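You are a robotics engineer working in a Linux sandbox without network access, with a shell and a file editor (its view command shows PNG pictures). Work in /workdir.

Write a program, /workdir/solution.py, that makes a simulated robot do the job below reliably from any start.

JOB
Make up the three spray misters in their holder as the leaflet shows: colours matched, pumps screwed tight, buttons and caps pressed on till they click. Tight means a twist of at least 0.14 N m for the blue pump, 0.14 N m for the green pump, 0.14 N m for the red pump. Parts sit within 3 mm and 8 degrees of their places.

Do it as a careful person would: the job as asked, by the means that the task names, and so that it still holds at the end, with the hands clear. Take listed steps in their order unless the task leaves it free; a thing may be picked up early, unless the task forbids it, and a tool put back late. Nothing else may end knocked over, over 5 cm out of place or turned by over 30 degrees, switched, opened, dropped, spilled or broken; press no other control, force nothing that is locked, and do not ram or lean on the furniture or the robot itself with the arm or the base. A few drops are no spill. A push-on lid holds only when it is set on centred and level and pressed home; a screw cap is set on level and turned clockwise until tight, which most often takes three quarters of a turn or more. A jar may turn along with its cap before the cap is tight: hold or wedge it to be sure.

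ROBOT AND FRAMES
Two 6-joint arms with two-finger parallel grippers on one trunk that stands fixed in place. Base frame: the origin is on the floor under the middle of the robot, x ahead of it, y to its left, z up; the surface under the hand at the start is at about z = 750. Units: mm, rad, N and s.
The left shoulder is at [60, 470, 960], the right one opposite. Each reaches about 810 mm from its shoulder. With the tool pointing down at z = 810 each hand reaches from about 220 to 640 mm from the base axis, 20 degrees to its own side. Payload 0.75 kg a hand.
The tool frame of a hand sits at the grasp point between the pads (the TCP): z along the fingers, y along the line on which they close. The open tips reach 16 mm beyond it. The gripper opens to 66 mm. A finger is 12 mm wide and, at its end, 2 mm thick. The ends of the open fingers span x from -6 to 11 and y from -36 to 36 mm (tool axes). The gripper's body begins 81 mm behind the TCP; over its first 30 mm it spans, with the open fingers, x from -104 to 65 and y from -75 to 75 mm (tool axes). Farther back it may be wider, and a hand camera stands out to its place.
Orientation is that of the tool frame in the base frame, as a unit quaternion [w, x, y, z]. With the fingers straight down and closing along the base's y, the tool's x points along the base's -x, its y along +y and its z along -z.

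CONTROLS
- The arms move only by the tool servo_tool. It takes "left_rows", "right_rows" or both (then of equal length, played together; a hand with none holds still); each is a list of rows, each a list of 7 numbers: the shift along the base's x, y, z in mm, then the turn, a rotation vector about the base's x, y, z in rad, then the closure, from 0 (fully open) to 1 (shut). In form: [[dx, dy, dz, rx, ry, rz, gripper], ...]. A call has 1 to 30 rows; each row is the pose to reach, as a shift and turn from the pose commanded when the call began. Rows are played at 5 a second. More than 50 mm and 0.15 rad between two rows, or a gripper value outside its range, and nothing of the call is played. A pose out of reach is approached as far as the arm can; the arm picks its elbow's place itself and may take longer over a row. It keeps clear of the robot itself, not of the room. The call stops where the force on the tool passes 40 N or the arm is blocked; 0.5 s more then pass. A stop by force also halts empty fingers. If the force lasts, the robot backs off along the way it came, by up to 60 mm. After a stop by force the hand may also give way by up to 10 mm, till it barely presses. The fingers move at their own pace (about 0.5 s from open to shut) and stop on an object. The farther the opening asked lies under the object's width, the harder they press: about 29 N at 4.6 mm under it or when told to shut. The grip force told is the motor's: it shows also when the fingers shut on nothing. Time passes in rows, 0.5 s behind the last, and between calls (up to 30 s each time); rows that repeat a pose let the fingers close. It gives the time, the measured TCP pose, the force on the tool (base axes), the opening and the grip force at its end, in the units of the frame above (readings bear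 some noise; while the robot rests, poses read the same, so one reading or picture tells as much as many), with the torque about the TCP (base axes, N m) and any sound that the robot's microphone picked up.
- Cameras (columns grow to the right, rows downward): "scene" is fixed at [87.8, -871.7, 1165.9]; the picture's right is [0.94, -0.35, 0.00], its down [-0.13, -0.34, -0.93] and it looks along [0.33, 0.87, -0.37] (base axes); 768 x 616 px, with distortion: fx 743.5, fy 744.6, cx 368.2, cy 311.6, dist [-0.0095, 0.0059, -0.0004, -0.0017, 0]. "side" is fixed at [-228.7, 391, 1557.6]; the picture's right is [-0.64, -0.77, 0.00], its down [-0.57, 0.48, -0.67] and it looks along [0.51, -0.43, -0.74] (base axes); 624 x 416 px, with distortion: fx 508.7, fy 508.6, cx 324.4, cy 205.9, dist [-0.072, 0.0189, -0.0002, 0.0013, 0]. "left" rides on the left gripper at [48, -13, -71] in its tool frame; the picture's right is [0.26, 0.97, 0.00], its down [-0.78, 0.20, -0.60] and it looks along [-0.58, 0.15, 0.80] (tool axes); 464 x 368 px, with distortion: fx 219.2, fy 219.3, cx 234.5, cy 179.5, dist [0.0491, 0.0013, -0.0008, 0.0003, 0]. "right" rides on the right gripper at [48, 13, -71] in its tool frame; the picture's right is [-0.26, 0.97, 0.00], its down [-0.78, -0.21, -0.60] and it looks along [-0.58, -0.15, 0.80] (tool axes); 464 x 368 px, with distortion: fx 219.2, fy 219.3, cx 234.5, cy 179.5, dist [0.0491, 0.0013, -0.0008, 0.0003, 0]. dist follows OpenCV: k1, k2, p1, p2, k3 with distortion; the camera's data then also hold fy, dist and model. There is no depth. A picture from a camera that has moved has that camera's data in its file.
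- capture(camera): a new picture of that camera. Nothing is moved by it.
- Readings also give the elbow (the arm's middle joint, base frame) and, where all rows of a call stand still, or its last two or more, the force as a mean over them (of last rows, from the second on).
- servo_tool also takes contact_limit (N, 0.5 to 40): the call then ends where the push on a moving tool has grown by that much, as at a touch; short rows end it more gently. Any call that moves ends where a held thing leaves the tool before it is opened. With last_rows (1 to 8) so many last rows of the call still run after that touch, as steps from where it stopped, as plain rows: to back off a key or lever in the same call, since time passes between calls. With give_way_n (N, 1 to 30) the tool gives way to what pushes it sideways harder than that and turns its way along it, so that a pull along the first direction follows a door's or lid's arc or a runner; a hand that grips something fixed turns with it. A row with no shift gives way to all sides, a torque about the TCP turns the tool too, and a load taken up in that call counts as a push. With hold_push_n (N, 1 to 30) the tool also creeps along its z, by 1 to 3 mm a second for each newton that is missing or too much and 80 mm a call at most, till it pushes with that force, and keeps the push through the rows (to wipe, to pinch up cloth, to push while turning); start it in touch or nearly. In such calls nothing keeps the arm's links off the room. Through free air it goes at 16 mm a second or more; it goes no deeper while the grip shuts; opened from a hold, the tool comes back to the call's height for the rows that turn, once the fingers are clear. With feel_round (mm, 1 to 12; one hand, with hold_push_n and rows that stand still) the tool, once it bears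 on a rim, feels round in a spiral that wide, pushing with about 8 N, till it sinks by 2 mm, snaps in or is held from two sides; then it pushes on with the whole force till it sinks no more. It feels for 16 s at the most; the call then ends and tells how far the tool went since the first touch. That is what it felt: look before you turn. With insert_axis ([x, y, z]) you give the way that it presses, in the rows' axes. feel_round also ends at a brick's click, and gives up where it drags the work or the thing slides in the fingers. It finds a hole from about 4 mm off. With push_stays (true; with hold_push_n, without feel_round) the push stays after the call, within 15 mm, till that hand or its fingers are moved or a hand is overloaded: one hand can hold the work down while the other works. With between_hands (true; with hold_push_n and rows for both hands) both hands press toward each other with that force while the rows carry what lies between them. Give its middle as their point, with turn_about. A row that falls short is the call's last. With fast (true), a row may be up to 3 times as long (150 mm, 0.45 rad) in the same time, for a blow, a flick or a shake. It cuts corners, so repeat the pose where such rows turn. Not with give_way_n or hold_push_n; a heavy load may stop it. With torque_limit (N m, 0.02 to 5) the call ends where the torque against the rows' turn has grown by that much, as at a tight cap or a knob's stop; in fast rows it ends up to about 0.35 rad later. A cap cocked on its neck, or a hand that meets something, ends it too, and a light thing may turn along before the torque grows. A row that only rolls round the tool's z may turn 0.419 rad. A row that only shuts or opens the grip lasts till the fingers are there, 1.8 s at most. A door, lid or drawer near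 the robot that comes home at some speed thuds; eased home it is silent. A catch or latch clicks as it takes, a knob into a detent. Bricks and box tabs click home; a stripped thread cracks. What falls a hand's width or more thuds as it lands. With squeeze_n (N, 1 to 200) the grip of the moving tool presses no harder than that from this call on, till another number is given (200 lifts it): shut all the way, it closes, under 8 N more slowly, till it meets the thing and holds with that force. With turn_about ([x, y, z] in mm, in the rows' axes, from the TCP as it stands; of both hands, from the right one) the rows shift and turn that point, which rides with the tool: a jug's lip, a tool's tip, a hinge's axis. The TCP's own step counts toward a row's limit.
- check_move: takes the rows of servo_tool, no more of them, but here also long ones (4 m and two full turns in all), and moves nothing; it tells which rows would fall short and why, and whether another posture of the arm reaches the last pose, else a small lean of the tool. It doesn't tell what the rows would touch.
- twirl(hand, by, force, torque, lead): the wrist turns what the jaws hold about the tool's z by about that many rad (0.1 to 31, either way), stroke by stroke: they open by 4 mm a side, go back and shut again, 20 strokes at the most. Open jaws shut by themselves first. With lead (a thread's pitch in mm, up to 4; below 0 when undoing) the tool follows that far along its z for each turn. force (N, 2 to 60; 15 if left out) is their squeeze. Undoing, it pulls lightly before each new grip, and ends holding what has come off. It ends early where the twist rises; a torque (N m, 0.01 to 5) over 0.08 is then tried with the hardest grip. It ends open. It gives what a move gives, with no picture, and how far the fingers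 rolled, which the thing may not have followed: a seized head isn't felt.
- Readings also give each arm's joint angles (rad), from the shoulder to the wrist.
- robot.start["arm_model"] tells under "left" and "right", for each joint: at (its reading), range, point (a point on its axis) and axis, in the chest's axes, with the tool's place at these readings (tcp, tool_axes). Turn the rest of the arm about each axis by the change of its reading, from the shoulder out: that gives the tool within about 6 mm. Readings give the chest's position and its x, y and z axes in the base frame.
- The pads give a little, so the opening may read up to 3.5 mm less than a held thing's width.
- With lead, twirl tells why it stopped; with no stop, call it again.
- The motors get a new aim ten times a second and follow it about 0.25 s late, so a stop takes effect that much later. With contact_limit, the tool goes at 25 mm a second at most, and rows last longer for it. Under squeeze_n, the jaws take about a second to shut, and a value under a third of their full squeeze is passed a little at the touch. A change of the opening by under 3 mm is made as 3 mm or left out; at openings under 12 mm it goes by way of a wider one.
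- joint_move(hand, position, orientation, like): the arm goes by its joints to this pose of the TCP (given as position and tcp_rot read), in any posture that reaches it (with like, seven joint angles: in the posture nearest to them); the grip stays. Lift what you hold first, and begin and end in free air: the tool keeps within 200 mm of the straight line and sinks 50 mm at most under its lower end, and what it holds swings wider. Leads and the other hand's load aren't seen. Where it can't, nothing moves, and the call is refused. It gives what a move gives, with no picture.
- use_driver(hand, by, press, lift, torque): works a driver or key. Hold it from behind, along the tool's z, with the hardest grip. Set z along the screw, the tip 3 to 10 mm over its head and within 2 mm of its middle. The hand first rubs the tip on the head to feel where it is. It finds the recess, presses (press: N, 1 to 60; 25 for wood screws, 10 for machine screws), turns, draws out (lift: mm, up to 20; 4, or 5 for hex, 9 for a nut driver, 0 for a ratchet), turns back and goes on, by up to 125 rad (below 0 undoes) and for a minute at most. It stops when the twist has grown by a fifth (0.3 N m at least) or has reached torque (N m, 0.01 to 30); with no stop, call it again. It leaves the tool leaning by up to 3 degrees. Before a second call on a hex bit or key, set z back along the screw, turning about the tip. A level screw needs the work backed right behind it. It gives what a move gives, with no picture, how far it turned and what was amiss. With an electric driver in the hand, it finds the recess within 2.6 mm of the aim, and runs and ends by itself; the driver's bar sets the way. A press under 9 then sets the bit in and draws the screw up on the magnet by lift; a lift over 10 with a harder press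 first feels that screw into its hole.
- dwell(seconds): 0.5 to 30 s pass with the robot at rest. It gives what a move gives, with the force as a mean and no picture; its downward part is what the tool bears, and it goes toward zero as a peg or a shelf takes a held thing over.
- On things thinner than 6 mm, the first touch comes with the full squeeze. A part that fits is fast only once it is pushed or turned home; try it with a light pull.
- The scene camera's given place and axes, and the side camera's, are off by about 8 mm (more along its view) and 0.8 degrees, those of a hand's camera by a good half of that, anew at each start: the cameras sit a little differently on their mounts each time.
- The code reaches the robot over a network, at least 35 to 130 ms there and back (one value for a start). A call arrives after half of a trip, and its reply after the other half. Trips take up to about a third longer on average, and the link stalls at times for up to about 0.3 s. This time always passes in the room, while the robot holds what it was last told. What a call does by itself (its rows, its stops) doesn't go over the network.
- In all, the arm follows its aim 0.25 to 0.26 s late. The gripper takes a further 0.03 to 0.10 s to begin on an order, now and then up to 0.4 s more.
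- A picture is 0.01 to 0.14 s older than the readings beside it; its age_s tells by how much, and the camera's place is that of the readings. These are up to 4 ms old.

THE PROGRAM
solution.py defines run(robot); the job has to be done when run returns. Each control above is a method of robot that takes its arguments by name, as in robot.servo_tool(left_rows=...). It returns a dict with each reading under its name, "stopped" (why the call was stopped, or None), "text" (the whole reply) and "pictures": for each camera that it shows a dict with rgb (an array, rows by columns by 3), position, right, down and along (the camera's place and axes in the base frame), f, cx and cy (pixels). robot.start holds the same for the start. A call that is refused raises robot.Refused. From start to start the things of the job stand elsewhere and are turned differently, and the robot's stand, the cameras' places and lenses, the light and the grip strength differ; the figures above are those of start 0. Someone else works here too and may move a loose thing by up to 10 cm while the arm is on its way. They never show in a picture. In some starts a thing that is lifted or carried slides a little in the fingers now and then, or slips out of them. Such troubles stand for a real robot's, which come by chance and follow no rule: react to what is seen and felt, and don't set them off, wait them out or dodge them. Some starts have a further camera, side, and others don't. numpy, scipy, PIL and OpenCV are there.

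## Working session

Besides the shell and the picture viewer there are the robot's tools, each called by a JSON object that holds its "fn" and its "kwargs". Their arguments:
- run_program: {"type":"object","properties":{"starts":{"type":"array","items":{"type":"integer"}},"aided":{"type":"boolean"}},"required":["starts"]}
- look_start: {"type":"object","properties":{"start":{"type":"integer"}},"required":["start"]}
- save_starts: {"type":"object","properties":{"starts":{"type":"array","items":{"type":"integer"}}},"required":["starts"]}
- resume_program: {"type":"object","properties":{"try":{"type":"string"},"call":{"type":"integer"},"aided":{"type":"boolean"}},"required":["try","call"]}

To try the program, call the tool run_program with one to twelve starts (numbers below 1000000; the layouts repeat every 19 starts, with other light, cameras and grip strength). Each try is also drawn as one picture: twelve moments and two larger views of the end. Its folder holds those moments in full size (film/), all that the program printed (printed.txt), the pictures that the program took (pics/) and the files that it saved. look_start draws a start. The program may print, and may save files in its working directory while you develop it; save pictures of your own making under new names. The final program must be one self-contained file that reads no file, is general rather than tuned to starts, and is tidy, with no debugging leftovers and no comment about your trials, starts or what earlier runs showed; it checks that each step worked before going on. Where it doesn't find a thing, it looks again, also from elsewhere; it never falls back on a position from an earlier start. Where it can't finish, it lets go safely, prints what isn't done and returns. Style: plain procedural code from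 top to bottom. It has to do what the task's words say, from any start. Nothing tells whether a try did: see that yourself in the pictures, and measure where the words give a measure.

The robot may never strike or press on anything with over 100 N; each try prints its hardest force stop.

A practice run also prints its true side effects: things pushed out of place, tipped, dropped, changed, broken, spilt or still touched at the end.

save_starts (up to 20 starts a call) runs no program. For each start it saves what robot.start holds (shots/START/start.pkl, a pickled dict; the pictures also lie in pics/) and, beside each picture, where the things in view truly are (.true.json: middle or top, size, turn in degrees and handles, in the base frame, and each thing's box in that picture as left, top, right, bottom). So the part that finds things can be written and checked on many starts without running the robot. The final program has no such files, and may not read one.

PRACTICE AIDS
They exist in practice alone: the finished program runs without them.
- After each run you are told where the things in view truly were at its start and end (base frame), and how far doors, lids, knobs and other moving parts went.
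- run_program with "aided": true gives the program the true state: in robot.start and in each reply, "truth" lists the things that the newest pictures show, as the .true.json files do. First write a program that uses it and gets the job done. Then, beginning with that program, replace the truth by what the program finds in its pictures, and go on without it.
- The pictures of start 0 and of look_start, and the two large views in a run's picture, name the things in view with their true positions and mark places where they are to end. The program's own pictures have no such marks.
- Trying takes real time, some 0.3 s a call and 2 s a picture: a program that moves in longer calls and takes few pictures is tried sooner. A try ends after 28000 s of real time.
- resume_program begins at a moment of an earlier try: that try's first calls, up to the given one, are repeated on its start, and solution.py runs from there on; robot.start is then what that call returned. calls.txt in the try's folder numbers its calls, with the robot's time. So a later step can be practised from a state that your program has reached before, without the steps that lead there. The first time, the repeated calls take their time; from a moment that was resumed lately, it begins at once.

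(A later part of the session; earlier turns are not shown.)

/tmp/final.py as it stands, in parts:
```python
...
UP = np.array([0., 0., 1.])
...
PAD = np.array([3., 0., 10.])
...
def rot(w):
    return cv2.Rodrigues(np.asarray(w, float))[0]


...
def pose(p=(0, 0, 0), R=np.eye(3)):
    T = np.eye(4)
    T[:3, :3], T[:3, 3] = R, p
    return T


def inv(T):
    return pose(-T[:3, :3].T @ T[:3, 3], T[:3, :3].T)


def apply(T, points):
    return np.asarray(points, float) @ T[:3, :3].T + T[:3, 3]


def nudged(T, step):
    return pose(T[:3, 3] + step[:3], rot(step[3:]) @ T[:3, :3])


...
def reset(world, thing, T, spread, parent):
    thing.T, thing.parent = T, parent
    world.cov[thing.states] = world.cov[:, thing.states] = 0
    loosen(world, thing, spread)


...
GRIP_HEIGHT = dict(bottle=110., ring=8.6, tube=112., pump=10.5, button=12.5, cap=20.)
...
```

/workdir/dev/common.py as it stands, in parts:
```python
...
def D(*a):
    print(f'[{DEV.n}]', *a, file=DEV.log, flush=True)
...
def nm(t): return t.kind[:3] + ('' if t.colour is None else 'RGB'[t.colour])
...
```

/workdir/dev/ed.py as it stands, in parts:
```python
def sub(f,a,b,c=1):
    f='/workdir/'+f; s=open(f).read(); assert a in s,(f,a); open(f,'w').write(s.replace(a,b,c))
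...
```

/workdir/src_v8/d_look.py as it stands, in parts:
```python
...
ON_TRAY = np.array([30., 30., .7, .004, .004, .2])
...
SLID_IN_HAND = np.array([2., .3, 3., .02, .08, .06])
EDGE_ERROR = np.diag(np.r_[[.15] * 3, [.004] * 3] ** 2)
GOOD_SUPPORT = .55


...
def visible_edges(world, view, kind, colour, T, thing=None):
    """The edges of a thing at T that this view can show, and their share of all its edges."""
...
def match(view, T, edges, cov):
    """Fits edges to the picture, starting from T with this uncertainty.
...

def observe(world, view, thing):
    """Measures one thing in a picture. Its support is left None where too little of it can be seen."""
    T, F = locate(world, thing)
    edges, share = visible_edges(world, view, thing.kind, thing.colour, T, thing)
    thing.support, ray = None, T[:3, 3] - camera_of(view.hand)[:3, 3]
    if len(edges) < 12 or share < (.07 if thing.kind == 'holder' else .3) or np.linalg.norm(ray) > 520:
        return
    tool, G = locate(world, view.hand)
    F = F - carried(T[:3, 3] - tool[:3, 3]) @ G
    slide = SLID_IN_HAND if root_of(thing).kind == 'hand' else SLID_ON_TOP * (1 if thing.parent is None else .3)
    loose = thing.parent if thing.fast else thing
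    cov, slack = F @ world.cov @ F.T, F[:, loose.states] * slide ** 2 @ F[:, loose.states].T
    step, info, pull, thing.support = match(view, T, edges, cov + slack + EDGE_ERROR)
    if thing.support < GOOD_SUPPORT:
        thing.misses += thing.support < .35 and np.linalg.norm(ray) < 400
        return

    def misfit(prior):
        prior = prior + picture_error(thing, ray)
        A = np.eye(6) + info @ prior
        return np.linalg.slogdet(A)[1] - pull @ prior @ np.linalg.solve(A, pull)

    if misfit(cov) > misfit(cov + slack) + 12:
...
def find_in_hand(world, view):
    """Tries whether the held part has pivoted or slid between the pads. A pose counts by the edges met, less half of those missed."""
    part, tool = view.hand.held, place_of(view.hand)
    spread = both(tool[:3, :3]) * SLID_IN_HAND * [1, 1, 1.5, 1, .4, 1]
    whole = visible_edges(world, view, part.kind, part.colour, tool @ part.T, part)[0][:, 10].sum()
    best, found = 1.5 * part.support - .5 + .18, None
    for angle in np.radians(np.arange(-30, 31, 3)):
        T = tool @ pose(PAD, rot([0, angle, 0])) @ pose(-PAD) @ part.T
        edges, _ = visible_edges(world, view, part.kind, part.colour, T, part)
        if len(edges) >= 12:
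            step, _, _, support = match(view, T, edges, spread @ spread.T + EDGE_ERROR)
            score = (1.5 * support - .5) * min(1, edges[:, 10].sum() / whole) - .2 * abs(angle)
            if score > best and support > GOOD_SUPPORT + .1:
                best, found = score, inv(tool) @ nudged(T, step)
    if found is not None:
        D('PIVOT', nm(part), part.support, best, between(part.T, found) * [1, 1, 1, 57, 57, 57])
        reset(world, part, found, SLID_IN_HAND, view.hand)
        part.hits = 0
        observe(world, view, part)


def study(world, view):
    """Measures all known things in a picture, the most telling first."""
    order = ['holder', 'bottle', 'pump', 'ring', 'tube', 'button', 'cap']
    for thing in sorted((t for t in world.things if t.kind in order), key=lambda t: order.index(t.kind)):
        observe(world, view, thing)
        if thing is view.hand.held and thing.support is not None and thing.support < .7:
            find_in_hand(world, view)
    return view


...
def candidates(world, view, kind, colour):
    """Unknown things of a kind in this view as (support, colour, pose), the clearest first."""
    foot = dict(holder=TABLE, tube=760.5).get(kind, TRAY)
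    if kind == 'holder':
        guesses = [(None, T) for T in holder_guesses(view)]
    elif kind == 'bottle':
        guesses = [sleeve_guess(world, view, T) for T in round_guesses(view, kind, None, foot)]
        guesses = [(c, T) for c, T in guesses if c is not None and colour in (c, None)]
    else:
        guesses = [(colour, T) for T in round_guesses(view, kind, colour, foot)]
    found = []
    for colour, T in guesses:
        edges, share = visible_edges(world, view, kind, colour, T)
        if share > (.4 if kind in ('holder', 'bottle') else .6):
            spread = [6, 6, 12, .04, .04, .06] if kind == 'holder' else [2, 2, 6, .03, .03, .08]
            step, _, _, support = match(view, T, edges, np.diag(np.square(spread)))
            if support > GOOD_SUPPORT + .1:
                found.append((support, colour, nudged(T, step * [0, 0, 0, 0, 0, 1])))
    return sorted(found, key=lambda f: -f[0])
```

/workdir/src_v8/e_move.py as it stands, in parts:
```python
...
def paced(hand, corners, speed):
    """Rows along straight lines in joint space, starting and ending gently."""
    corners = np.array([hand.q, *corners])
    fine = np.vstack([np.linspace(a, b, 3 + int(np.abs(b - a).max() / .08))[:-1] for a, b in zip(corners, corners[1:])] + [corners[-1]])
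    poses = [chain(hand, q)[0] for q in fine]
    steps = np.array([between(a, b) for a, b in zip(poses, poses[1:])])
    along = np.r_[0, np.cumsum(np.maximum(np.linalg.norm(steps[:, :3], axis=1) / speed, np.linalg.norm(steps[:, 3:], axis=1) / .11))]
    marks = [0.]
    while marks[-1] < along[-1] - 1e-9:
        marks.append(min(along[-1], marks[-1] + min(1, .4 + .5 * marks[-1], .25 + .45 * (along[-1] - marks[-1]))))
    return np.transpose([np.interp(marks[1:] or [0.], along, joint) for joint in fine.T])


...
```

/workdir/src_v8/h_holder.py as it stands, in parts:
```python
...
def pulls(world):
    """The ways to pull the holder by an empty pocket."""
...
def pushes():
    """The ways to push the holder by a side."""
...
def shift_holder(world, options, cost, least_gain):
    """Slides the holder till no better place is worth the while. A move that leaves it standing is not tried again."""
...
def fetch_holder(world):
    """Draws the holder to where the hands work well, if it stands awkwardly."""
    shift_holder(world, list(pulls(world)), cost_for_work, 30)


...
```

View /workdir/v/m.png

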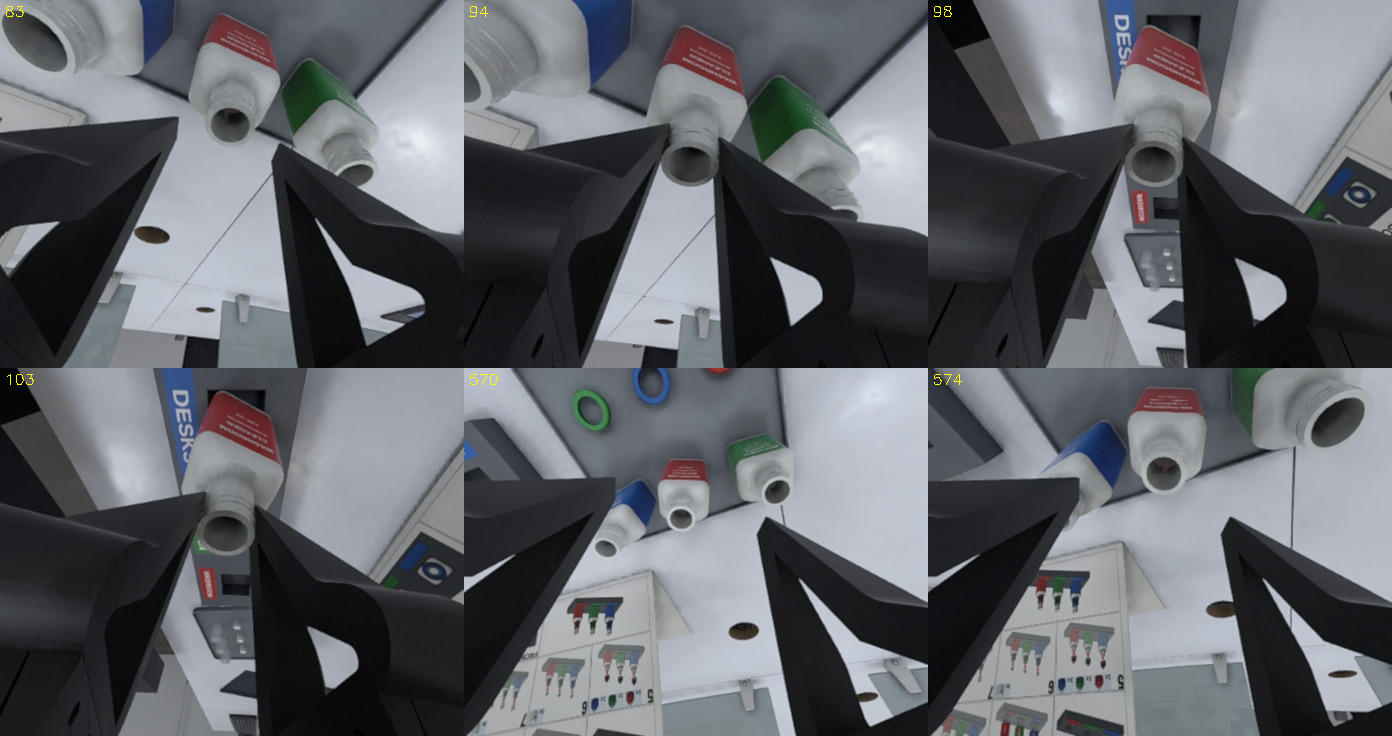

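```bash
cd /workdir; ls -d runs/*_start* | wc -l; grep -l "CHECKPOINT cap" runs/*/log.txt | wc -l; grep -H -A1 "left the tool\|left the fingers" runs/*/log.txt | cut -c6-170 | head -60; echo; grep -H "thud" runs/*/log.txt | cut -c6-150 | head -30
```

```text
113
56
014_start10/log.txt:[594] STOPPED servo_tool stopped in row 2 (right hand): the held thing left the tool; the commanded pose is now the measured one | t: 618.7 stopp
014_start10/log.txt-[594] SETBACK green tube it is no longer in the fingers

015_start13/log.txt:[950] SETBACK blue button it has left the fingers
015_start13/log.txt-[955] look l [272.4 192.3 971.8] hol:0.74 pumB:0.84 botB:0.90 rinB:0.65 

015_start8/log.txt:[79] STOPPED servo_tool stopped in row 8 (left hand): the held thing left the tool; the commanded pose is now the measured one | t: 120.0 stopped 
015_start8/log.txt:[79] SETBACK holder stopped in row 8 (left hand): the held thing left the tool; the commanded pose is now the measured one
015_start8/log.txt-[81] DRAG left [420.4  42.1  -1. ] [-66.  -48.   -0.6] 530 221 edge 315.0 [ 3.  37.5 38. ]

017_start1/log.txt:[1377] STOPPED servo_tool stopped in row 8 (right hand): the held thing left the tool; the commanded pose is now the measured one | t: 1799.2 stop

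019_start51/log.txt:[586] STOPPED servo_tool stopped in row 3 (right hand): the held thing left the tool; the commanded pose is now the measured one | t: 666.0 stopp
019_start51/log.txt:[586] SETBACK red tube stopped in row 3 (right hand): the held thing left the tool; the commanded pose is now the measured one
019_start51/log.txt-[589] look r [ 301.3  -76.4 1018.5] tub:0.94 hol:0.89 botR:0.98 rinR:0.94 gap 17.3 held p=[-2.3 -0.1 -0.2] ax=[-1.3  0.2]

038_start109/log.txt:[753] STOPPED servo_tool stopped in row 2 (right hand): the held thing left the tool; the commanded pose is now the measured one | t: 810.7 stop
038_start109/log.txt:[753] SETBACK green bottle it has left the fingers
038_start109/log.txt-[757] TRUTH green bottle [ 371. -133.  847.] 0 -> [ 370. -133.  822.] 0

014_start10/log.txt:[1117] SOUND ['heard: thud']
015_start13/log.txt:[950] STOPPED servo_tool stopped in row 2 (right hand): the force on the tool passed its limit at 40 N (the readings are from
017_start27/log.txt:[648] SOUND ['heard: thud']
022_start49/log.txt:[1275] STOPPED servo_tool stopped in row 1 (right hand): the force on the tool passed its limit at 49 N (the readings are fro
```

```bash
cd /workdir; sed -n 608,640p runs/038_start109/log.txt | cut -c1-200; echo; grep -B14 -A4 "left the tool" runs/014_start10/log.txt | cut -c1-200; grep -B10 -A4 "thud" runs/017_start27/log.txt | cut -c1-200;  grep -B10 -A4 "thud" runs/014_start10/log.txt | cut -c1-200
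```

```text
[719] TRUTH green bottle [371. -34. 842.] 1 -> [371. -34. 822.] 0
[719] look l [377.  -34.4 923.1] botG:0.94 hol:0.98 botB:0.99 
[719] plan botG 1 right [54.3  0. ]
[722] look r [371.  -27.3 924.1] botG:0.77 hol:0.89 botB:0.98 
[723]    step [  1.1  -6.  -41.2] drop 8.0 went 8.3 behind 0.0 F [0.8 0.5 2.1]
[724]    step [  0.5   1.7 -32.9] drop 8.0 went 8.3 behind 0.0 F [1.3 0.4 2.9]
[725] look r [376.5 -29.7 907.4] botG:0.75 hol:0.89 botB:0.97 
[726]    step [ -0.1  -0.2 -24.6] drop 7.4 went 8.1 behind 0.0 F [0.9 1.8 2.2]
[727]    step [ -0.7  -0.2 -16.5] drop 5.0 went 4.9 behind 0.0 F [1.2 1.3 3.3]
[728]    step [ -0.4  -0.2 -11.6] drop 3.5 went 3.5 behind 0.0 F [0.7 1.3 2.7]
[729]    step [-0.2 -0.2 -8.2] drop 2.4 went 3.5 behind 0.0 F [-0.8 -1.2  1.8]
[730] look r [376.1 -30.1 887.1] botG:0.85 hol:0.82 botB:0.96 
[731]    step [ 0.4 -0.3 -4.3] drop 1.8 went 1.4 behind 0.1 F [1.3 1.6 2.5]
[732]    step [-0.2 -0.1 -3. ] drop 1.8 went 2.1 behind 0.0 F [1.1 1.5 1.4]
[733]    step [ 0.  -0.3 -0.9] drop 0.9 went 0.3 behind 0.5 F [0.8 1.3 2.3]
[735] gap 20.6
[742] look r [375.6 -29.9 924.5] botG:0.79 hol:1.00 rinG:0.62 gap 20.6 held p=[ 2.1 -0.4  7.3] ax=[2.  0.2]
[744] look r [ 374.8 -128.9  923.5] botG:0.76 hol:0.98 gap 20.6 held p=[ 2.2 -0.5  7.3] ax=[1.9 0.2]
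[745]    step [  1.5  -2.2 -44.2] drop 6.0 went 6.0 behind 0.0 F [0.5 0.2 2.7]
[746]    step [ -0.5  -1.1 -38.3] drop 4.6 went 4.2 behind 0.0 F [1.2 0.9 2.1]
[747] look r [ 377.1 -129.4  913.2] botG:0.79 hol:0.97 gap 20.6 held p=[ 2.3 -0.5  7.3] ax=[1.9 0.3]
[748]    step [  0.3  -0.2 -34. ] drop 3.3 went 3.2 behind 0.0 F [-0.1  0.9  2. ]
[749]    step [  0.    0.6 -30.8] drop 2.3 went 2.9 behind 0.0 F [0.8 1.1 2.2]
[750]    step [ -0.2   0.6 -27.9] drop 1.8 went 1.8 behind 0.0 F [0.9 0.2 2.5]
[751] look r [ 377.6 -129.7  905.4] botG:0.75 hol:0.98 gap 20.6 held p=[ 2.3 -0.4  7.3] ax=[1.9 0.3]
[752]    step [  0.1   0.4 -26.2] drop 1.8 went 2.1 behind 0.0 F [1.  1.8 2.5]
[753] STOPPED servo_tool stopped in row 2 (right hand): the held thing left the tool; the commanded pose is now the measured one | t: 810.7 stopped in row 2 (right hand): the held thing left the tool;
[753] SETBACK green bottle it has left the fingers
[757] TRUTH green bottle [ 371. -133.  847.] 0 -> [ 370. -133.  822.] 0
[757] look r [ 353.3 -158.8  967.9] hol:0.78 botR:0.97 botB:0.95 
[757] SEATED botG 0.6 0.0 ([370.0, -133.0, 822.0], -92.0, 0, [762.0, 882.0])
[757] CHECKPOINT bottle2
[757] plan botB 2 left [-41.5   8. ]

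[544] LOWERED tub 2.8 [0.4 0.8 2. ]
[547] look r [287.3 -27.3 927.6] tub:0.96 botB:0.80 rinB:0.93 hol:0.74 rinG:0.60 
[547] SEATED tub 0.0 3.1 ([285.0, -26.0, 827.0], -44.0, 0, [770.0, 885.0])
[547] CHECKPOINT tube1
[547] plan tub 1 right [-4.1  0. ]
[549] look r [ 399.8 -494.5  937.4] tub:0.99 pumR:1.00 pumG:0.79 
[553] look r [ 399.3 -494.7  912.9] tub:0.90 pumR:1.00 pumG:0.84 
[558] look r [ 398.5 -495.2  893.4] tub:0.75 pumR:1.00 pumG:0.90 
[562] gap 19.3
[573] look r [ 398.5 -494.6  993.2] tub:0.91 pumR:1.00 pumG:0.77 gap 19.3 held p=[ 3.2  0.1 10.1] ax=[ 1.1 -0. ]
[575] look r [ 300.3 -122.1 1019.4] tub:0.88 hol:0.75 botG:0.87 rinG:0.91 botB:0.80 gap 19.3 held p=[3.3 0.2 9.9] ax=[ 1.3 -0. ]
[576] look r [ 300.1 -122.1 1019.4] tub:0.89 hol:0.75 botG:0.76 rinG:0.93 botB:0.80 gap 19.3 held p=[3.3 0.2 9.9] ax=[ 1.4 -0. ]
[580] look r [ 302.1 -122.6 1013.4] tub:0.89 hol:0.74 botG:0.76 rinG:0.91 botB:0.80 gap 19.3 held p=[3.3 0.2 9.9] ax=[ 1.5 -0. ]
[582] look r [ 301.8 -123.  1010.8] tub:0.91 hol:0.76 botG:0.76 rinG:0.93 botB:0.80 gap 19.3 held p=[3.3 0.2 9.9] ax=[ 1.6 -0. ]
[594] STOPPED servo_tool stopped in row 2 (right hand): the held thing left the tool; the commanded pose is now the measured one | t: 618.7 stopped in row 2 (right hand): the held thing left the tool;
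[594] SETBACK green tube it is no longer in the fingers
[598] look r [ 281.7 -155.2  969.3] hol:0.83 botG:0.52 rinG:0.95 botR:0.96 rinR:0.93 
[600] look r [ 311.1 -160.7  964.7] hol:0.89 botG:0.52 rinG:0.95 tub:1.00 
[602] look r [ 264.7 -127.1  967.5] hol:0.86 botG:0.40 rinG:0.98 tub:0.92 botB:0.93 rinB:0.98 
[605] plan tub 1 right [16. 20.]
[607] look r [ 596.6 -292.8  962.7] tub:1.00 tub:0.96 pumG:1.00 pumR:0.73 but:0.74 
[615] look r [ 608.9 -312.1  904.3] tub:0.94 pumG:1.00 pumR:0.91 but:0.50 
[620] look r [ 606.6 -313.3  889.9] tub:0.93 pumR:0.90 
[627] gap 21.8
[636] look r [ 607.1 -311.5 1004.7] tub:0.64 tub:0.92 pumR:0.82 gap 21.8 held p=[3.4 0.2 7.1] ax=[-7.2  0.7]
[638] look r [ 606.7 -313.1 1016.9] tub:0.67 tub:0.94 pumR:0.69 gap 21.8 held p=[3.5 0.3 6.8] ax=[-7.   0.9]
[645]    step [ -2.4  -0.6 -90.4] drop 6.0 went 0.3 behind 12.0 F [9.9 2.4 7.8]
[646]    step [ -3.    1.1 -90.1] drop 6.0 went 0.4 behind 16.6 F [-8.9 -2.5  3.4]
[647]    step [  0.1   1.9 -89.7] drop 6.0 went 0.9 behind 20.8 F [ 1.8 -0.1  7.9]
[648] SOUND ['heard: thud']
[650] TRUTH dip tube [ 606. -316.  955.] 6 -> [ 440. -386.  763.] 89
[650] look r [ 605.2 -311.9  991.7] tub:0.14 tub:0.25 pumR:0.10 but:0.00 
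[650] SETBACK green tube its seat is out of reach with this grip
[654] look r [ 600.8 -311.6  991.7] pumG:0.98 pumR:0.75 but:0.63 
[1095]    step [ -1.   -1.2 -67.5] drop 8.0 went 6.1 behind 20.4 F [ 1.4 -0.4  1.7]
[1095] LOWERED tub 61.5 [ 1.4 -0.4  1.7]
[1096] SETBACK green tube row 1 steps farther than a row can; nothing moved
[1099] look r [ 280.7 -144.5  951. ] tub:0.43 gap 19.3 held p=[-7.4 -2.4 25.1] ax=[-45.6  -0.4]
[1100] look r [ 280.8 -144.5  951.2] tub:0.47 gap 19.3 held p=[-7.4 -2.4 25.1] ax=[-45.6  -0.4]
[1101] look r [ 280.8 -144.5  951.3] tub:0.40 gap 19.3 held p=[-7.4 -2.4 25.1] ax=[-45.6  -0.4]
[1103]    step [  0.3  -1.5 -54.3] drop 8.0 went 3.6 behind 9.1 F [ 1.6 -0.6  1.4]
[1111]    step [ -2.9  -0.9 -12.7] drop 2.9 went 0.1 behind 9.3 F [1.9 1.7 8.5]
[1111] LOWERED tub 12.5 [1.9 1.7 8.5]
[1115] SETBACK green tube row 1 steps farther than a row can; nothing moved
[1117] SOUND ['heard: thud']
```

```bash
cd /workdir; sed -n 160,206p runs/038_start102/log.txt | cut -c1-200; echo; sed -n 925,960p runs/038_start113/log.txt | cut -c1-200; echo;  sed -n 940,962p runs/038_start104/log.txt | cut -c1-200
```

```text
[194] SEATED botR 0.4 0.8 ([433.0, -206.0, 822.0], 113.0, 0, [762.0, 882.0])
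[194] CHECKPOINT bottle1
[194] plan botG 2 left [-22.1   0. ]
[197] look l [537.  270.1 917.2] botG:0.92 botB:0.86 
[198]    step [ -0.6   5.2 -43.5] drop 8.0 went 8.1 behind 0.0 F [0.  0.3 2.4]
[199]    step [ -0.4   0.1 -35.4] drop 8.0 went 7.9 behind 0.0 F [ 0.6 -0.9  2.7]
[200]    step [ -0.1  -0.2 -27.5] drop 8.0 went 7.9 behind 0.0 F [ 0.6 -0.2  1.8]
[201] look l [538.1 275.6 893. ] botG:0.92 botB:0.86 
[202]    step [  0.7  -0.4 -19.3] drop 5.8 went 6.3 behind 0.0 F [-1.1  1.2  0.9]
[203]    step [  0.7  -0.8 -13. ] drop 3.9 went 3.8 behind 0.0 F [0.4 0.6 1.6]
[204]    step [ 0.  -0.4 -9.2] drop 2.8 went 2.8 behind 0.0 F [ 0.7 -0.4  2.3]
[205]    step [ 0.1 -0.3 -6.4] drop 1.9 went 1.7 behind 0.0 F [ 1.  -0.5  2.1]
[206] look l [538.6 275.  878.2] botG:0.91 
[207]    step [-0.  -0.1 -4.5] drop 1.8 went 2.0 behind 0.0 F [1.5 0.6 1.3]
[208]    step [-0.1 -0.  -2.5] drop 1.8 went 2.0 behind 0.0 F [1.7 0.1 2. ]
[210] gap 20.5
[211] look l [537.9 275.1 871.5] botG:0.89 botB:0.52 gap 20.5 held p=[ 2.2 -0.3  8.3] ax=[-0.2  0.1]
[213] look l [534.9 276.5 892.1] botG:0.89 botB:0.74 gap 20.5 held p=[ 2.2 -0.3  8.3] ax=[-0.1  0.1]
[216] look l [351.2 -29.3 919. ] botG:0.95 hol:0.91 gap 20.5 held p=[ 2.2 -0.3  8.4] ax=[-0.1  0.1]
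[217]    step [  6.3   2.2 -38.8] drop 4.7 went 7.0 behind 0.0 F [-3.5  4.9 -0.7]
[218] look l [355.1 -31.5 912. ] botG:0.97 hol:0.98 gap 20.5 held p=[ 2.2 -0.3  8.4] ax=[-0.2  0.1]
[219]    step [  2.9   0.1 -31.7] drop 2.6 went 2.3 behind 0.0 F [-3.9  5.9 -0.4]
[220]    step [  1.9   0.1 -29.4] drop 1.9 went 1.9 behind 0.0 F [-2.6  4.7  0. ]
[221]    step [  0.9  -0.4 -27.6] drop 1.8 went 1.8 behind 0.0 F [-2.4  3.3 -0.1]
[222] look l [356.2 -32.6 905.8] botG:0.95 hol:0.98 gap 20.5 held p=[ 2.2 -0.3  8.4] ax=[-0.2  0.1]
[223]    step [  1.5  -0.2 -25.5] drop 1.8 went 14.7 behind 0.0 F [ 5.3 -8.  -0.7]
[223] LOWERED botG 10.8 [ 5.3 -8.  -0.7] [0. 0.] -0.1 4.0
[224] TEXT servo_tool t: 283.1 left hand out of reach, approached as far as the arm can: row 1 (row 1: the arm is stretched; short by 9.0 mm and 0.052 rad)
[225] SETBACK green bottle the arm has fallen short
[229] look l [537.5 279.4 914.1] botG:0.41 botB:0.75 gap 20.3 held p=[ 2.2 -0.3  8.4] ax=[-0.2  0.1]
[230]    step [  2.7  -4.5 -42. ] drop 6.0 went 7.8 behind 0.0 F [-0.7  0.1  1.7]
[231]    step [  2.   -2.7 -34.3] drop 6.0 went 5.1 behind 0.0 F [ 0.1 -0.6  1.2]
[232]    step [ -0.2  -0.7 -29.2] drop 6.0 went 5.3 behind 0.0 F [ 1.  -0.6  1.4]
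[233]    step [  0.1   0.5 -23.8] drop 6.0 went 5.8 behind 0.0 F [ 0.  -0.2  1.9]
[234]    step [ -0.1   0.9 -18. ] drop 5.3 went 5.9 behind 0.0 F [ 0.6 -0.2  1.3]
[235]    step [  0.7   1.  -12.1] drop 3.5 went 3.1 behind 0.0 F [ 0.5 -0.8  1.3]
[236]    step [-0.5  0.8 -9. ] drop 2.5 went 2.4 behind 0.0 F [-0.4 -0.8  2.1]
[237]    step [ 0.1  0.4 -6.6] drop 1.8 went 2.7 behind 0.0 F [-0.5  0.4  1.8]
[238]    step [ 0.1  0.2 -3.9] drop 1.8 went 2.0 behind 0.0 F [ 1.  -0.7  2.1]
[239]    step [ 0.4 -0.2 -1.9] drop 1.4 went 0.1 behind 1.1 F [-0.7  0.1  4.6]
[240]    step [ 0.4 -0.3 -1.8] drop 1.3 went 0.1 behind 2.1 F [-1.6  0.   6.5]
[241]    step [ 0.1 -0.2 -1.7] drop 1.2 went 0.1 behind 2.9 F [-2.   1.   7.8]
[242]    step [-0.3 -0.3 -1.6] drop 1.1 went 0.0 behind 3.8 F [-3.8  1.3  7.7]
[243]    step [-0.9 -0.3 -1.5] drop 1.0 went 0.4 behind 4.3 F [ 3.1 -0.6 12.4]
[246] TRUTH green bottle [525. 285. 856.] 7 -> [522. 284. 814.] 0
[246] look l [541.5 272.7 896.1] botG:0.91 
[246] SETBACK green bottle its seat is out of reach with this grip

[1024]    step [ -0.5   0.4 -45. ] drop 8.0 went 8.7 behind 0.0 F [-0.9  0.   1.2]
[1025]    step [  1.   -1.3 -36.3] drop 8.0 went 7.8 behind 0.0 F [ 0.6 -0.7  4. ]
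[1026]    step [ -0.9   0.6 -28.5] drop 8.0 went 7.8 behind 0.0 F [1.5 0.9 3.7]
[1027] look r [ 290.  -313.9  803.3] cap:0.73 cap:0.66 
[1028]    step [ -0.6   0.  -20. ] drop 6.0 went 6.0 behind 0.0 F [0.5 0.8 2.3]
[1029]    step [ -0.8   0.3 -14. ] drop 4.2 went 4.3 behind 0.0 F [1.5 0.6 2.2]
[1030]    step [-0.8  0.3 -9.7] drop 2.9 went 2.6 behind 0.0 F [1.4 1.5 2.8]
[1031]    step [ 0.2 -0.6 -7.1] drop 2.1 went 2.8 behind 0.0 F [-0.1  0.2  3. ]
[1032] look r [ 289.3 -314.7  787.3] cap:0.72 cap:0.78 
[1033]    step [ 0.4  0.3 -4. ] drop 1.8 went 1.7 behind 0.0 F [-0.5  0.3  3.7]
[1034]    step [ 0.2  0.9 -2.3] drop 1.8 went 2.4 behind 0.0 F [ 0.9 -0.3  2.5]
[1036] gap 22.0
[1037] look r [ 289.9 -315.3  782.8] cap:1.00 cap:0.74 gap 22.0 held p=[2.4 0.  8.9] ax=[-20.8   0.2]
[1038] TEXT servo_tool t: 1296.3 right hand out of reach, approached as far as the arm can: row 3 (row 3: the arm can't take that pose from this posture; short by 6.0 mm and 0.0 rad)
[1039] SETBACK blue cap the arm has fallen short
[1042] look r [397.5  67.6 959.4] cap:0.91 but:0.96 pumB:0.76 hol:0.97 gap 22.0 held p=[2.4 0.1 8.9] ax=[-20.7   0.1]
[1042]    bias cap [-0.7 -0.5 -0.1] 0 0
[1043]    step [  0.1   0.6 -43.6] drop 4.7 went 2.8 behind 1.2 F [ 6.7 10.2  2.3]
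[1044] look r [397.9  68.2 956.3] cap:0.94 but:1.00 pumB:0.76 hol:0.97 gap 22.0 held p=[2.4 0.1 8.9] ax=[-20.6   0.1]
[1044]    bias cap [-0.3  0.4 -0.1] 0 0
[1045]    step [ -0.8   0.5 -40.6] drop 3.8 went 4.2 behind 0.2 F [ 6.7 10.   1.7]
[1046]    step [ -1.1   0.5 -36.4] drop 2.5 went 7.1 behind 0.0 F [ 6.9 11.7  1. ]
[1047] look r [397.5  67.7 945.1] cap:0.88 but:1.00 pumB:0.74 rinB:0.61 hol:1.00 gap 22.0 held p=[2.4 0.1 8.9] ax=[-20.6   0.1]
[1047]    bias cap [-0.6 -0.3 -0.4] 0 0
[1048]    step [  0.1   0.5 -29.4] drop 1.4 went 0.3 behind 0.8 F [ 8.  12.4  1.1]
[1049]    step [ -0.1   0.4 -29. ] drop 1.0 went 1.1 behind 0.6 F [ 7.4 11.8  1.8]
[1049] GATE cap 27.9 miss [ -0.3   0.4 -27.9] bias [-0.6 -0.3 -0.4]
[1050] look r [397.7  68.  943.7] cap:0.88 but:1.00 pumB:0.82 rinB:0.61 hol:1.00 gap 22.0 held p=[2.5 0.1 8.9] ax=[-20.6   0. ]
[1050]    bias cap [-0.3 -0.3  0.3] 0 0
[1051]    step [ -0.3   0.5 -28. ] drop 3.0 went 3.6 behind 0.0 F [ 8.3 12.2  1.4]
[1052]    step [ -0.   -0.7 -24.3] drop 3.0 went 4.8 behind 0.0 F [ 8.7 11.9  1. ]
[1053]    step [ -0.2   0.9 -19.6] drop 3.0 went 3.3 behind 0.0 F [ 8.  11.6  1.2]
[1054]    step [  0.5  -1.4 -16.2] drop 3.0 went 2.2 behind 0.4 F [ 7.3 12.   1.5]
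[1055]    step [ -0.1  -1.  -14. ] drop 3.0 went 2.6 behind 0.3 F [ 7.5 11.3  1.3]
[1056] look r [395.9  68.7 927.2] cap:0.91 pumB:0.79 rinB:0.67 hol:1.00 gap 22.0 held p=[2.5 0.1 8.9] ax=[-20.6   0. ]
[1056]    bias cap [-0.8  0.1 -0.2] 1 0

[1052] look r [ 284.3 -313.   834.4] cap:0.64 cap:0.71 
[1053]    step [  2.5   0.4 -51.2] drop 8.0 went 8.4 behind 0.0 F [-0.5 -0.4  2.7]
[1054]    step [  2.2  -0.  -42.8] drop 8.0 went 8.4 behind 0.0 F [-0.8  0.1  3.1]
[1055]    step [  0.8  -1.4 -34.4] drop 8.0 went 7.1 behind 0.0 F [-0.3 -0.4  2.4]
[1056]    step [ -1.5  -0.1 -27.4] drop 8.0 went 7.5 behind 0.0 F [0.5 0.5 2.1]
[1057] look r [ 288.  -312.1  802.4] cap:0.66 cap:0.72 
[1058]    step [ -1.1   1.8 -19.1] drop 5.7 went 5.6 behind 0.0 F [ 1.1 -1.3  1.5]
[1059]    step [ -0.1   0.4 -13.6] drop 4.1 went 4.3 behind 0.0 F [ 1.  -0.1  3. ]
[1060]    step [ 0.9 -0.7 -9.3] drop 2.8 went 2.8 behind 0.0 F [ 0.  -1.8  2.4]
[1061]    step [ 1.2 -0.1 -6.5] drop 2.0 went 2.7 behind 0.0 F [-1.2 -0.6  2.3]
[1062] look r [ 284.7 -311.7  786.4] cap:0.68 cap:0.62 
[1063]    step [ 1.4 -0.5 -3. ] drop 1.8 went 2.3 behind 0.0 F [-2.7 -2.4  2. ]
[1064]    step [ 1.7 -0.6 -0.8] drop 0.8 went 0.3 behind 0.3 F [-1.9 -1.5  2.1]
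[1066] gap 22.3
[1067] look r [ 286.4 -310.7  783.4] cap:1.00 cap:0.66 gap 22.3 held p=[3.7 0.  9.4] ax=[-20.9   0.1]
[1068] TEXT servo_tool t: 1262.0 right hand out of reach, approached as far as the arm can: row 1 (row 1: the arm can't take that pose from this posture; short by 12.0 mm and 0.052 rad)
[1069] SETBACK blue cap the arm has fallen short
[1072] look r [392.   62.5 951.5] cap:0.86 but:0.88 pumB:0.75 rinB:0.62 hol:1.00 gap 22.0 held p=[3.7 0.1 9.4] ax=[-20.8   0. ]
[1072]    bias cap [-1.2 -0.1  1.2] 2 0
[1073] look r [392.   62.6 951.4] cap:0.83 but:0.94 pumB:0.76 rinB:0.62 hol:1.00 gap 22.0 held p=[3.7 0.1 9.3] ax=[-20.7  -0. ]
[1073]    bias cap [-1.3 -0.1  1.1] 2 0
[1074]    step [  2.2  -0.3 -34.8] drop 2.1 went 1.6 behind 0.1 F [-4.6 -8.3 -1.3]
[1075]    step [ -0.9  -0.4 -33.2] drop 1.8 went 0.3 behind 1.3 F [1.2 2.1 2.2]
```

```bash
cd /workdir; python - <<'E'
import sys; sys.path.insert(0,'dev')
from ed import *
f='src/d_look.py'
sub(f,"""EDGE_ERROR = np.diag(np.r_[[.15] * 3, [.004] * 3] ** 2)
""","""EDGE_ERROR = np.diag(np.r_[[.15] * 3, [.004] * 3] ** 2)
GUESS_ERROR = np.diag(np.square([2, 2, 6, .03, .03, .08]))
""")
sub(f,"""            spread = [6, 6, 12, .04, .04, .06] if kind == 'holder' else [2, 2, 6, .03, .03, .08]
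            step, _, _, support = match(view, T, edges, np.diag(np.square(spread)))
""","""            step, _, _, support = match(view, T, edges, np.diag(np.square([6, 6, 12, .04, .04, .06])) if kind == 'holder' else GUESS_ERROR)
""")
sub(f,"""def observe(world, view, thing):
""","""def between_pads(part, T):
    \"\"\"Whether the fingers could hold a part that lies at T in the hand.\"\"\"
    x, y, z = apply(T, GRIP_HEIGHT[part.kind] * UP) - PAD
    return abs(y) < 2.5 and np.hypot(x, z) < (12 if part.kind == 'bottle' else 9)


def observe(world, view, thing):
""")
sub(f,"""    if thing.support < GOOD_SUPPORT:
        thing.misses""","""    if thing is view.hand.held and not between_pads(thing, inv(tool) @ nudged(T, step)):
        thing.support = min(thing.support, GOOD_SUPPORT - .05)
    if thing.support < GOOD_SUPPORT:
        thing.misses""")
sub(f,"""    \"\"\"Tries whether the held part has pivoted or slid between the pads. A pose counts by the edges met, less half of those missed.\"\"\"
""","""    \"\"\"Tries whether the held part has pivoted or slid between the pads.

    A pose counts by the edges met, less half of those missed. A clear cap shows what lies behind it, so it needs the best proof.
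    \"\"\"
""")
sub(f,"best, found = 1.5 * part.support - .5 + .18, None","best, found = max(1.5 * part.support - .5 + .18, .7 if part.kind == 'cap' else .5), None")
sub(f,"            if score > best and support > GOOD_SUPPORT + .1:","            if score > best and between_pads(part, inv(tool) @ nudged(T, step)):")
sub(f,"""def study(world, view):
""","""def try_quarter_turn(world, view, bottle):
    \"\"\"The long and the short side of a loose bottle are easily taken for each other.\"\"\"
    T = bottle.T @ pose(R=rot(np.pi / 2 * UP))
    edges, share = visible_edges(world, view, bottle.kind, bottle.colour, T, bottle)
    if share > .4 and match(view, T, edges, GUESS_ERROR)[3] > max(bottle.support + .2, .75):
        D('QUARTER', nm(bottle), bottle.support)
        reset(world, bottle, T, ON_TRAY, None)
        observe(world, view, bottle)


def study(world, view):
""")
sub(f,"""        if thing is view.hand.held and thing.support is not None and thing.support < .7:
            find_in_hand(world, view)
""","""        if thing.support is not None and thing.support < .7:
            if thing is view.hand.held:
                find_in_hand(world, view)
            elif thing.kind == 'bottle' and thing.parent is None:
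                try_quarter_turn(world, view, thing)
""")
E
echo "RESUME='/workdir/runs/038_start108/ck_cap0.pkl'" > dev/full.py; ./build.sh full
```

```text
(no output)
```

{"fn": "resume_program", "kwargs": {"try": "038_start108", "call": 1269, "aided": true}}

```text
start 108: the program ran to its end; ended at 1508 s after 0 calls; force stops 0; side effects: none; picture: runs/039_start108/film.png
truly, at the start (base frame, mm): bottle holder middle [474.0, 96.0, 767.0], turned -105.0 degrees; blue bottle middle [533.0, 335.0, 814.0], turned -82.0 degrees; blue neck ring middle [434.0, 412.0, 758.0], turned -90.0 degrees; dip tube middle [525.0, -174.0, 818.0], turned -88.0 degrees; green bottle middle [534.0, 487.0, 814.0], turned -96.0 degrees; green neck ring middle [433.0, 342.0, 758.0], turned -90.0 degrees; dip tube middle [527.0, -234.0, 818.0], turned -88.0 degrees; red bottle middle [534.0, 411.0, 814.0], turned -87.0 degrees; red neck ring middle [434.0, 482.0, 758.0], turned -90.0 degrees; dip tube middle [529.0, -294.0, 818.0], turned -88.0 degrees; blue pump middle [469.0, -166.0, 772.0], turned -88.0 degrees; spray button middle [421.0, -168.0, 761.0], turned -88.0 degrees; dust cap middle [378.0, -191.0, 769.0], turned -88.0 degrees; green pump middle [474.0, -306.0, 772.0], turned -88.0 degrees; spray button middle [423.0, -228.0, 761.0], turned -88.0 degrees; dust cap middle [380.0, -251.0, 769.0], turned -88.0 degrees
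truly, at the end (base frame, mm): bottle holder middle [332.0, -18.0, 767.0], turned -119.0 degrees; blue bottle middle [385.0, 67.0, 822.0], turned -119.0 degrees; blue neck ring middle [385.0, 67.0, 860.0], turned -137.0 degrees; dip tube middle [385.0, 67.0, 827.0], turned -73.0 degrees; green bottle middle [336.0, -21.0, 822.0], turned -120.0 degrees; green neck ring middle [336.0, -21.0, 860.0], turned -129.0 degrees; dip tube middle [336.0, -20.0, 827.0], turned -55.0 degrees; red bottle middle [287.0, -107.0, 822.0], turned -119.0 degrees; red neck ring middle [286.0, -107.0, 860.0], turned -162.0 degrees; dip tube middle [287.0, -107.0, 827.0], turned -46.0 degrees; blue pump middle [385.0, 67.0, 886.0], turned -8.0 degrees; spray button middle [287.0, -107.0, 905.0], turned -73.0 degrees; dust cap middle [385.0, 67.0, 902.0], turned -89.0 degrees; green pump middle [336.0, -21.0, 886.0], turned -44.0 degrees; spray button middle [385.0, 67.0, 905.0], turned -79.0 degrees; dust cap middle [336.0, -21.0, 902.0], turned -73.0 degrees
tions, cost) if gain > (8 if count else least_gain)]
                                         ~~~~~~~~~~^^^^^^^^^^^^^^^^^^^^^^
  File "solution.py", line 1642, in plan_moves
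    fresh = fresh[efforts[fresh] < min(present, totals.min() + 15)]
                                                ~~~~~~~~~~^^
    return umr_minimum(a, axis, None, out, keepdims, initial, where)
ValueError: zero-size array to reduction operation minimum which has no identity

calls 1269 real 0
```

```bash
cd /workdir; python - <<'E'
import sys; sys.path.insert(0,'dev')
from ed import *
f='src/h_holder.py'
sub(f,"""    \"\"\"Draws the holder to where the hands work well, if it stands awkwardly.\"\"\"
    shift_holder(world, list(pulls(world)), cost_for_work, 30)""","""    \"\"\"Slides the holder to where the hands work well, if it stands awkwardly; by its pockets as long as one is empty.\"\"\"
    shift_holder(world, list(pulls(world)) or list(pushes()), cost_for_work, 30)""")
sub('src/e_move.py',"corners = np.array([hand.q, *corners])","corners = np.array([hand.q, *(corners or [hand.q])])")
E
./build.sh full
```

```text
(no output)
```

{"fn": "resume_program", "kwargs": {"try": "038_start108", "call": 1269, "aided": true}}

```text
start 108: the program ran to its end; ended at 2163 s after 497 calls; force stops 0; side effects: none; picture: runs/040_start108/film.png
truly, at the start (base frame, mm): bottle holder middle [474.0, 96.0, 767.0], turned -105.0 degrees; blue bottle middle [533.0, 335.0, 814.0], turned -82.0 degrees; blue neck ring middle [434.0, 412.0, 758.0], turned -90.0 degrees; dip tube middle [525.0, -174.0, 818.0], turned -88.0 degrees; green bottle middle [534.0, 487.0, 814.0], turned -96.0 degrees; green neck ring middle [433.0, 342.0, 758.0], turned -90.0 degrees; dip tube middle [527.0, -234.0, 818.0], turned -88.0 degrees; red bottle middle [534.0, 411.0, 814.0], turned -87.0 degrees; red neck ring middle [434.0, 482.0, 758.0], turned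 -90.0 degrees; dip tube middle [529.0, -294.0, 818.0], turned -88.0 degrees; blue pump middle [469.0, -166.0, 772.0], turned -88.0 degrees; spray button middle [421.0, -168.0, 761.0], turned -88.0 degrees; dust cap middle [378.0, -191.0, 769.0], turned -88.0 degrees; green pump middle [474.0, -306.0, 772.0], turned -88.0 degrees; spray button middle [423.0, -228.0, 761.0], turned -88.0 degrees; dust cap middle [380.0, -251.0, 769.0], turned -88.0 degrees
truly, at the end (base frame, mm): bottle holder middle [325.0, 74.0, 767.0], turned -137.0 degrees; blue bottle middle [401.0, 138.0, 822.0], turned -137.0 degrees; blue neck ring middle [401.0, 137.0, 861.0], turned -155.0 degrees; green bottle middle [329.0, 70.0, 822.0], turned -137.0 degrees; green neck ring middle [329.0, 70.0, 860.0], turned -146.0 degrees; red bottle middle [256.0, 2.0, 822.0], turned -137.0 degrees; red neck ring middle [257.0, 2.0, 860.0], turned -179.0 degrees; blue pump middle [401.0, 138.0, 886.0], turned -26.0 degrees; spray button middle [256.0, 2.0, 905.0], turned -91.0 degrees; dust cap middle [401.0, 138.0, 902.0], turned -106.0 degrees; green pump middle [329.0, 70.0, 886.0], turned -61.0 degrees; spray button middle [401.0, 138.0, 905.0], turned -97.0 degrees; dust cap middle [329.0, 70.0, 902.0], turned -90.0 degrees; red pump middle [256.0, 2.0, 886.0], turned -31.0 degrees; spray button middle [329.0, 70.0, 905.0], turned -48.0 degrees; dust cap middle [256.0, 2.0, 902.0], turned -68.0 degrees
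Not done: the holder is not back where it stood.
The three misters are made up.
calls 1766 real 1151
```

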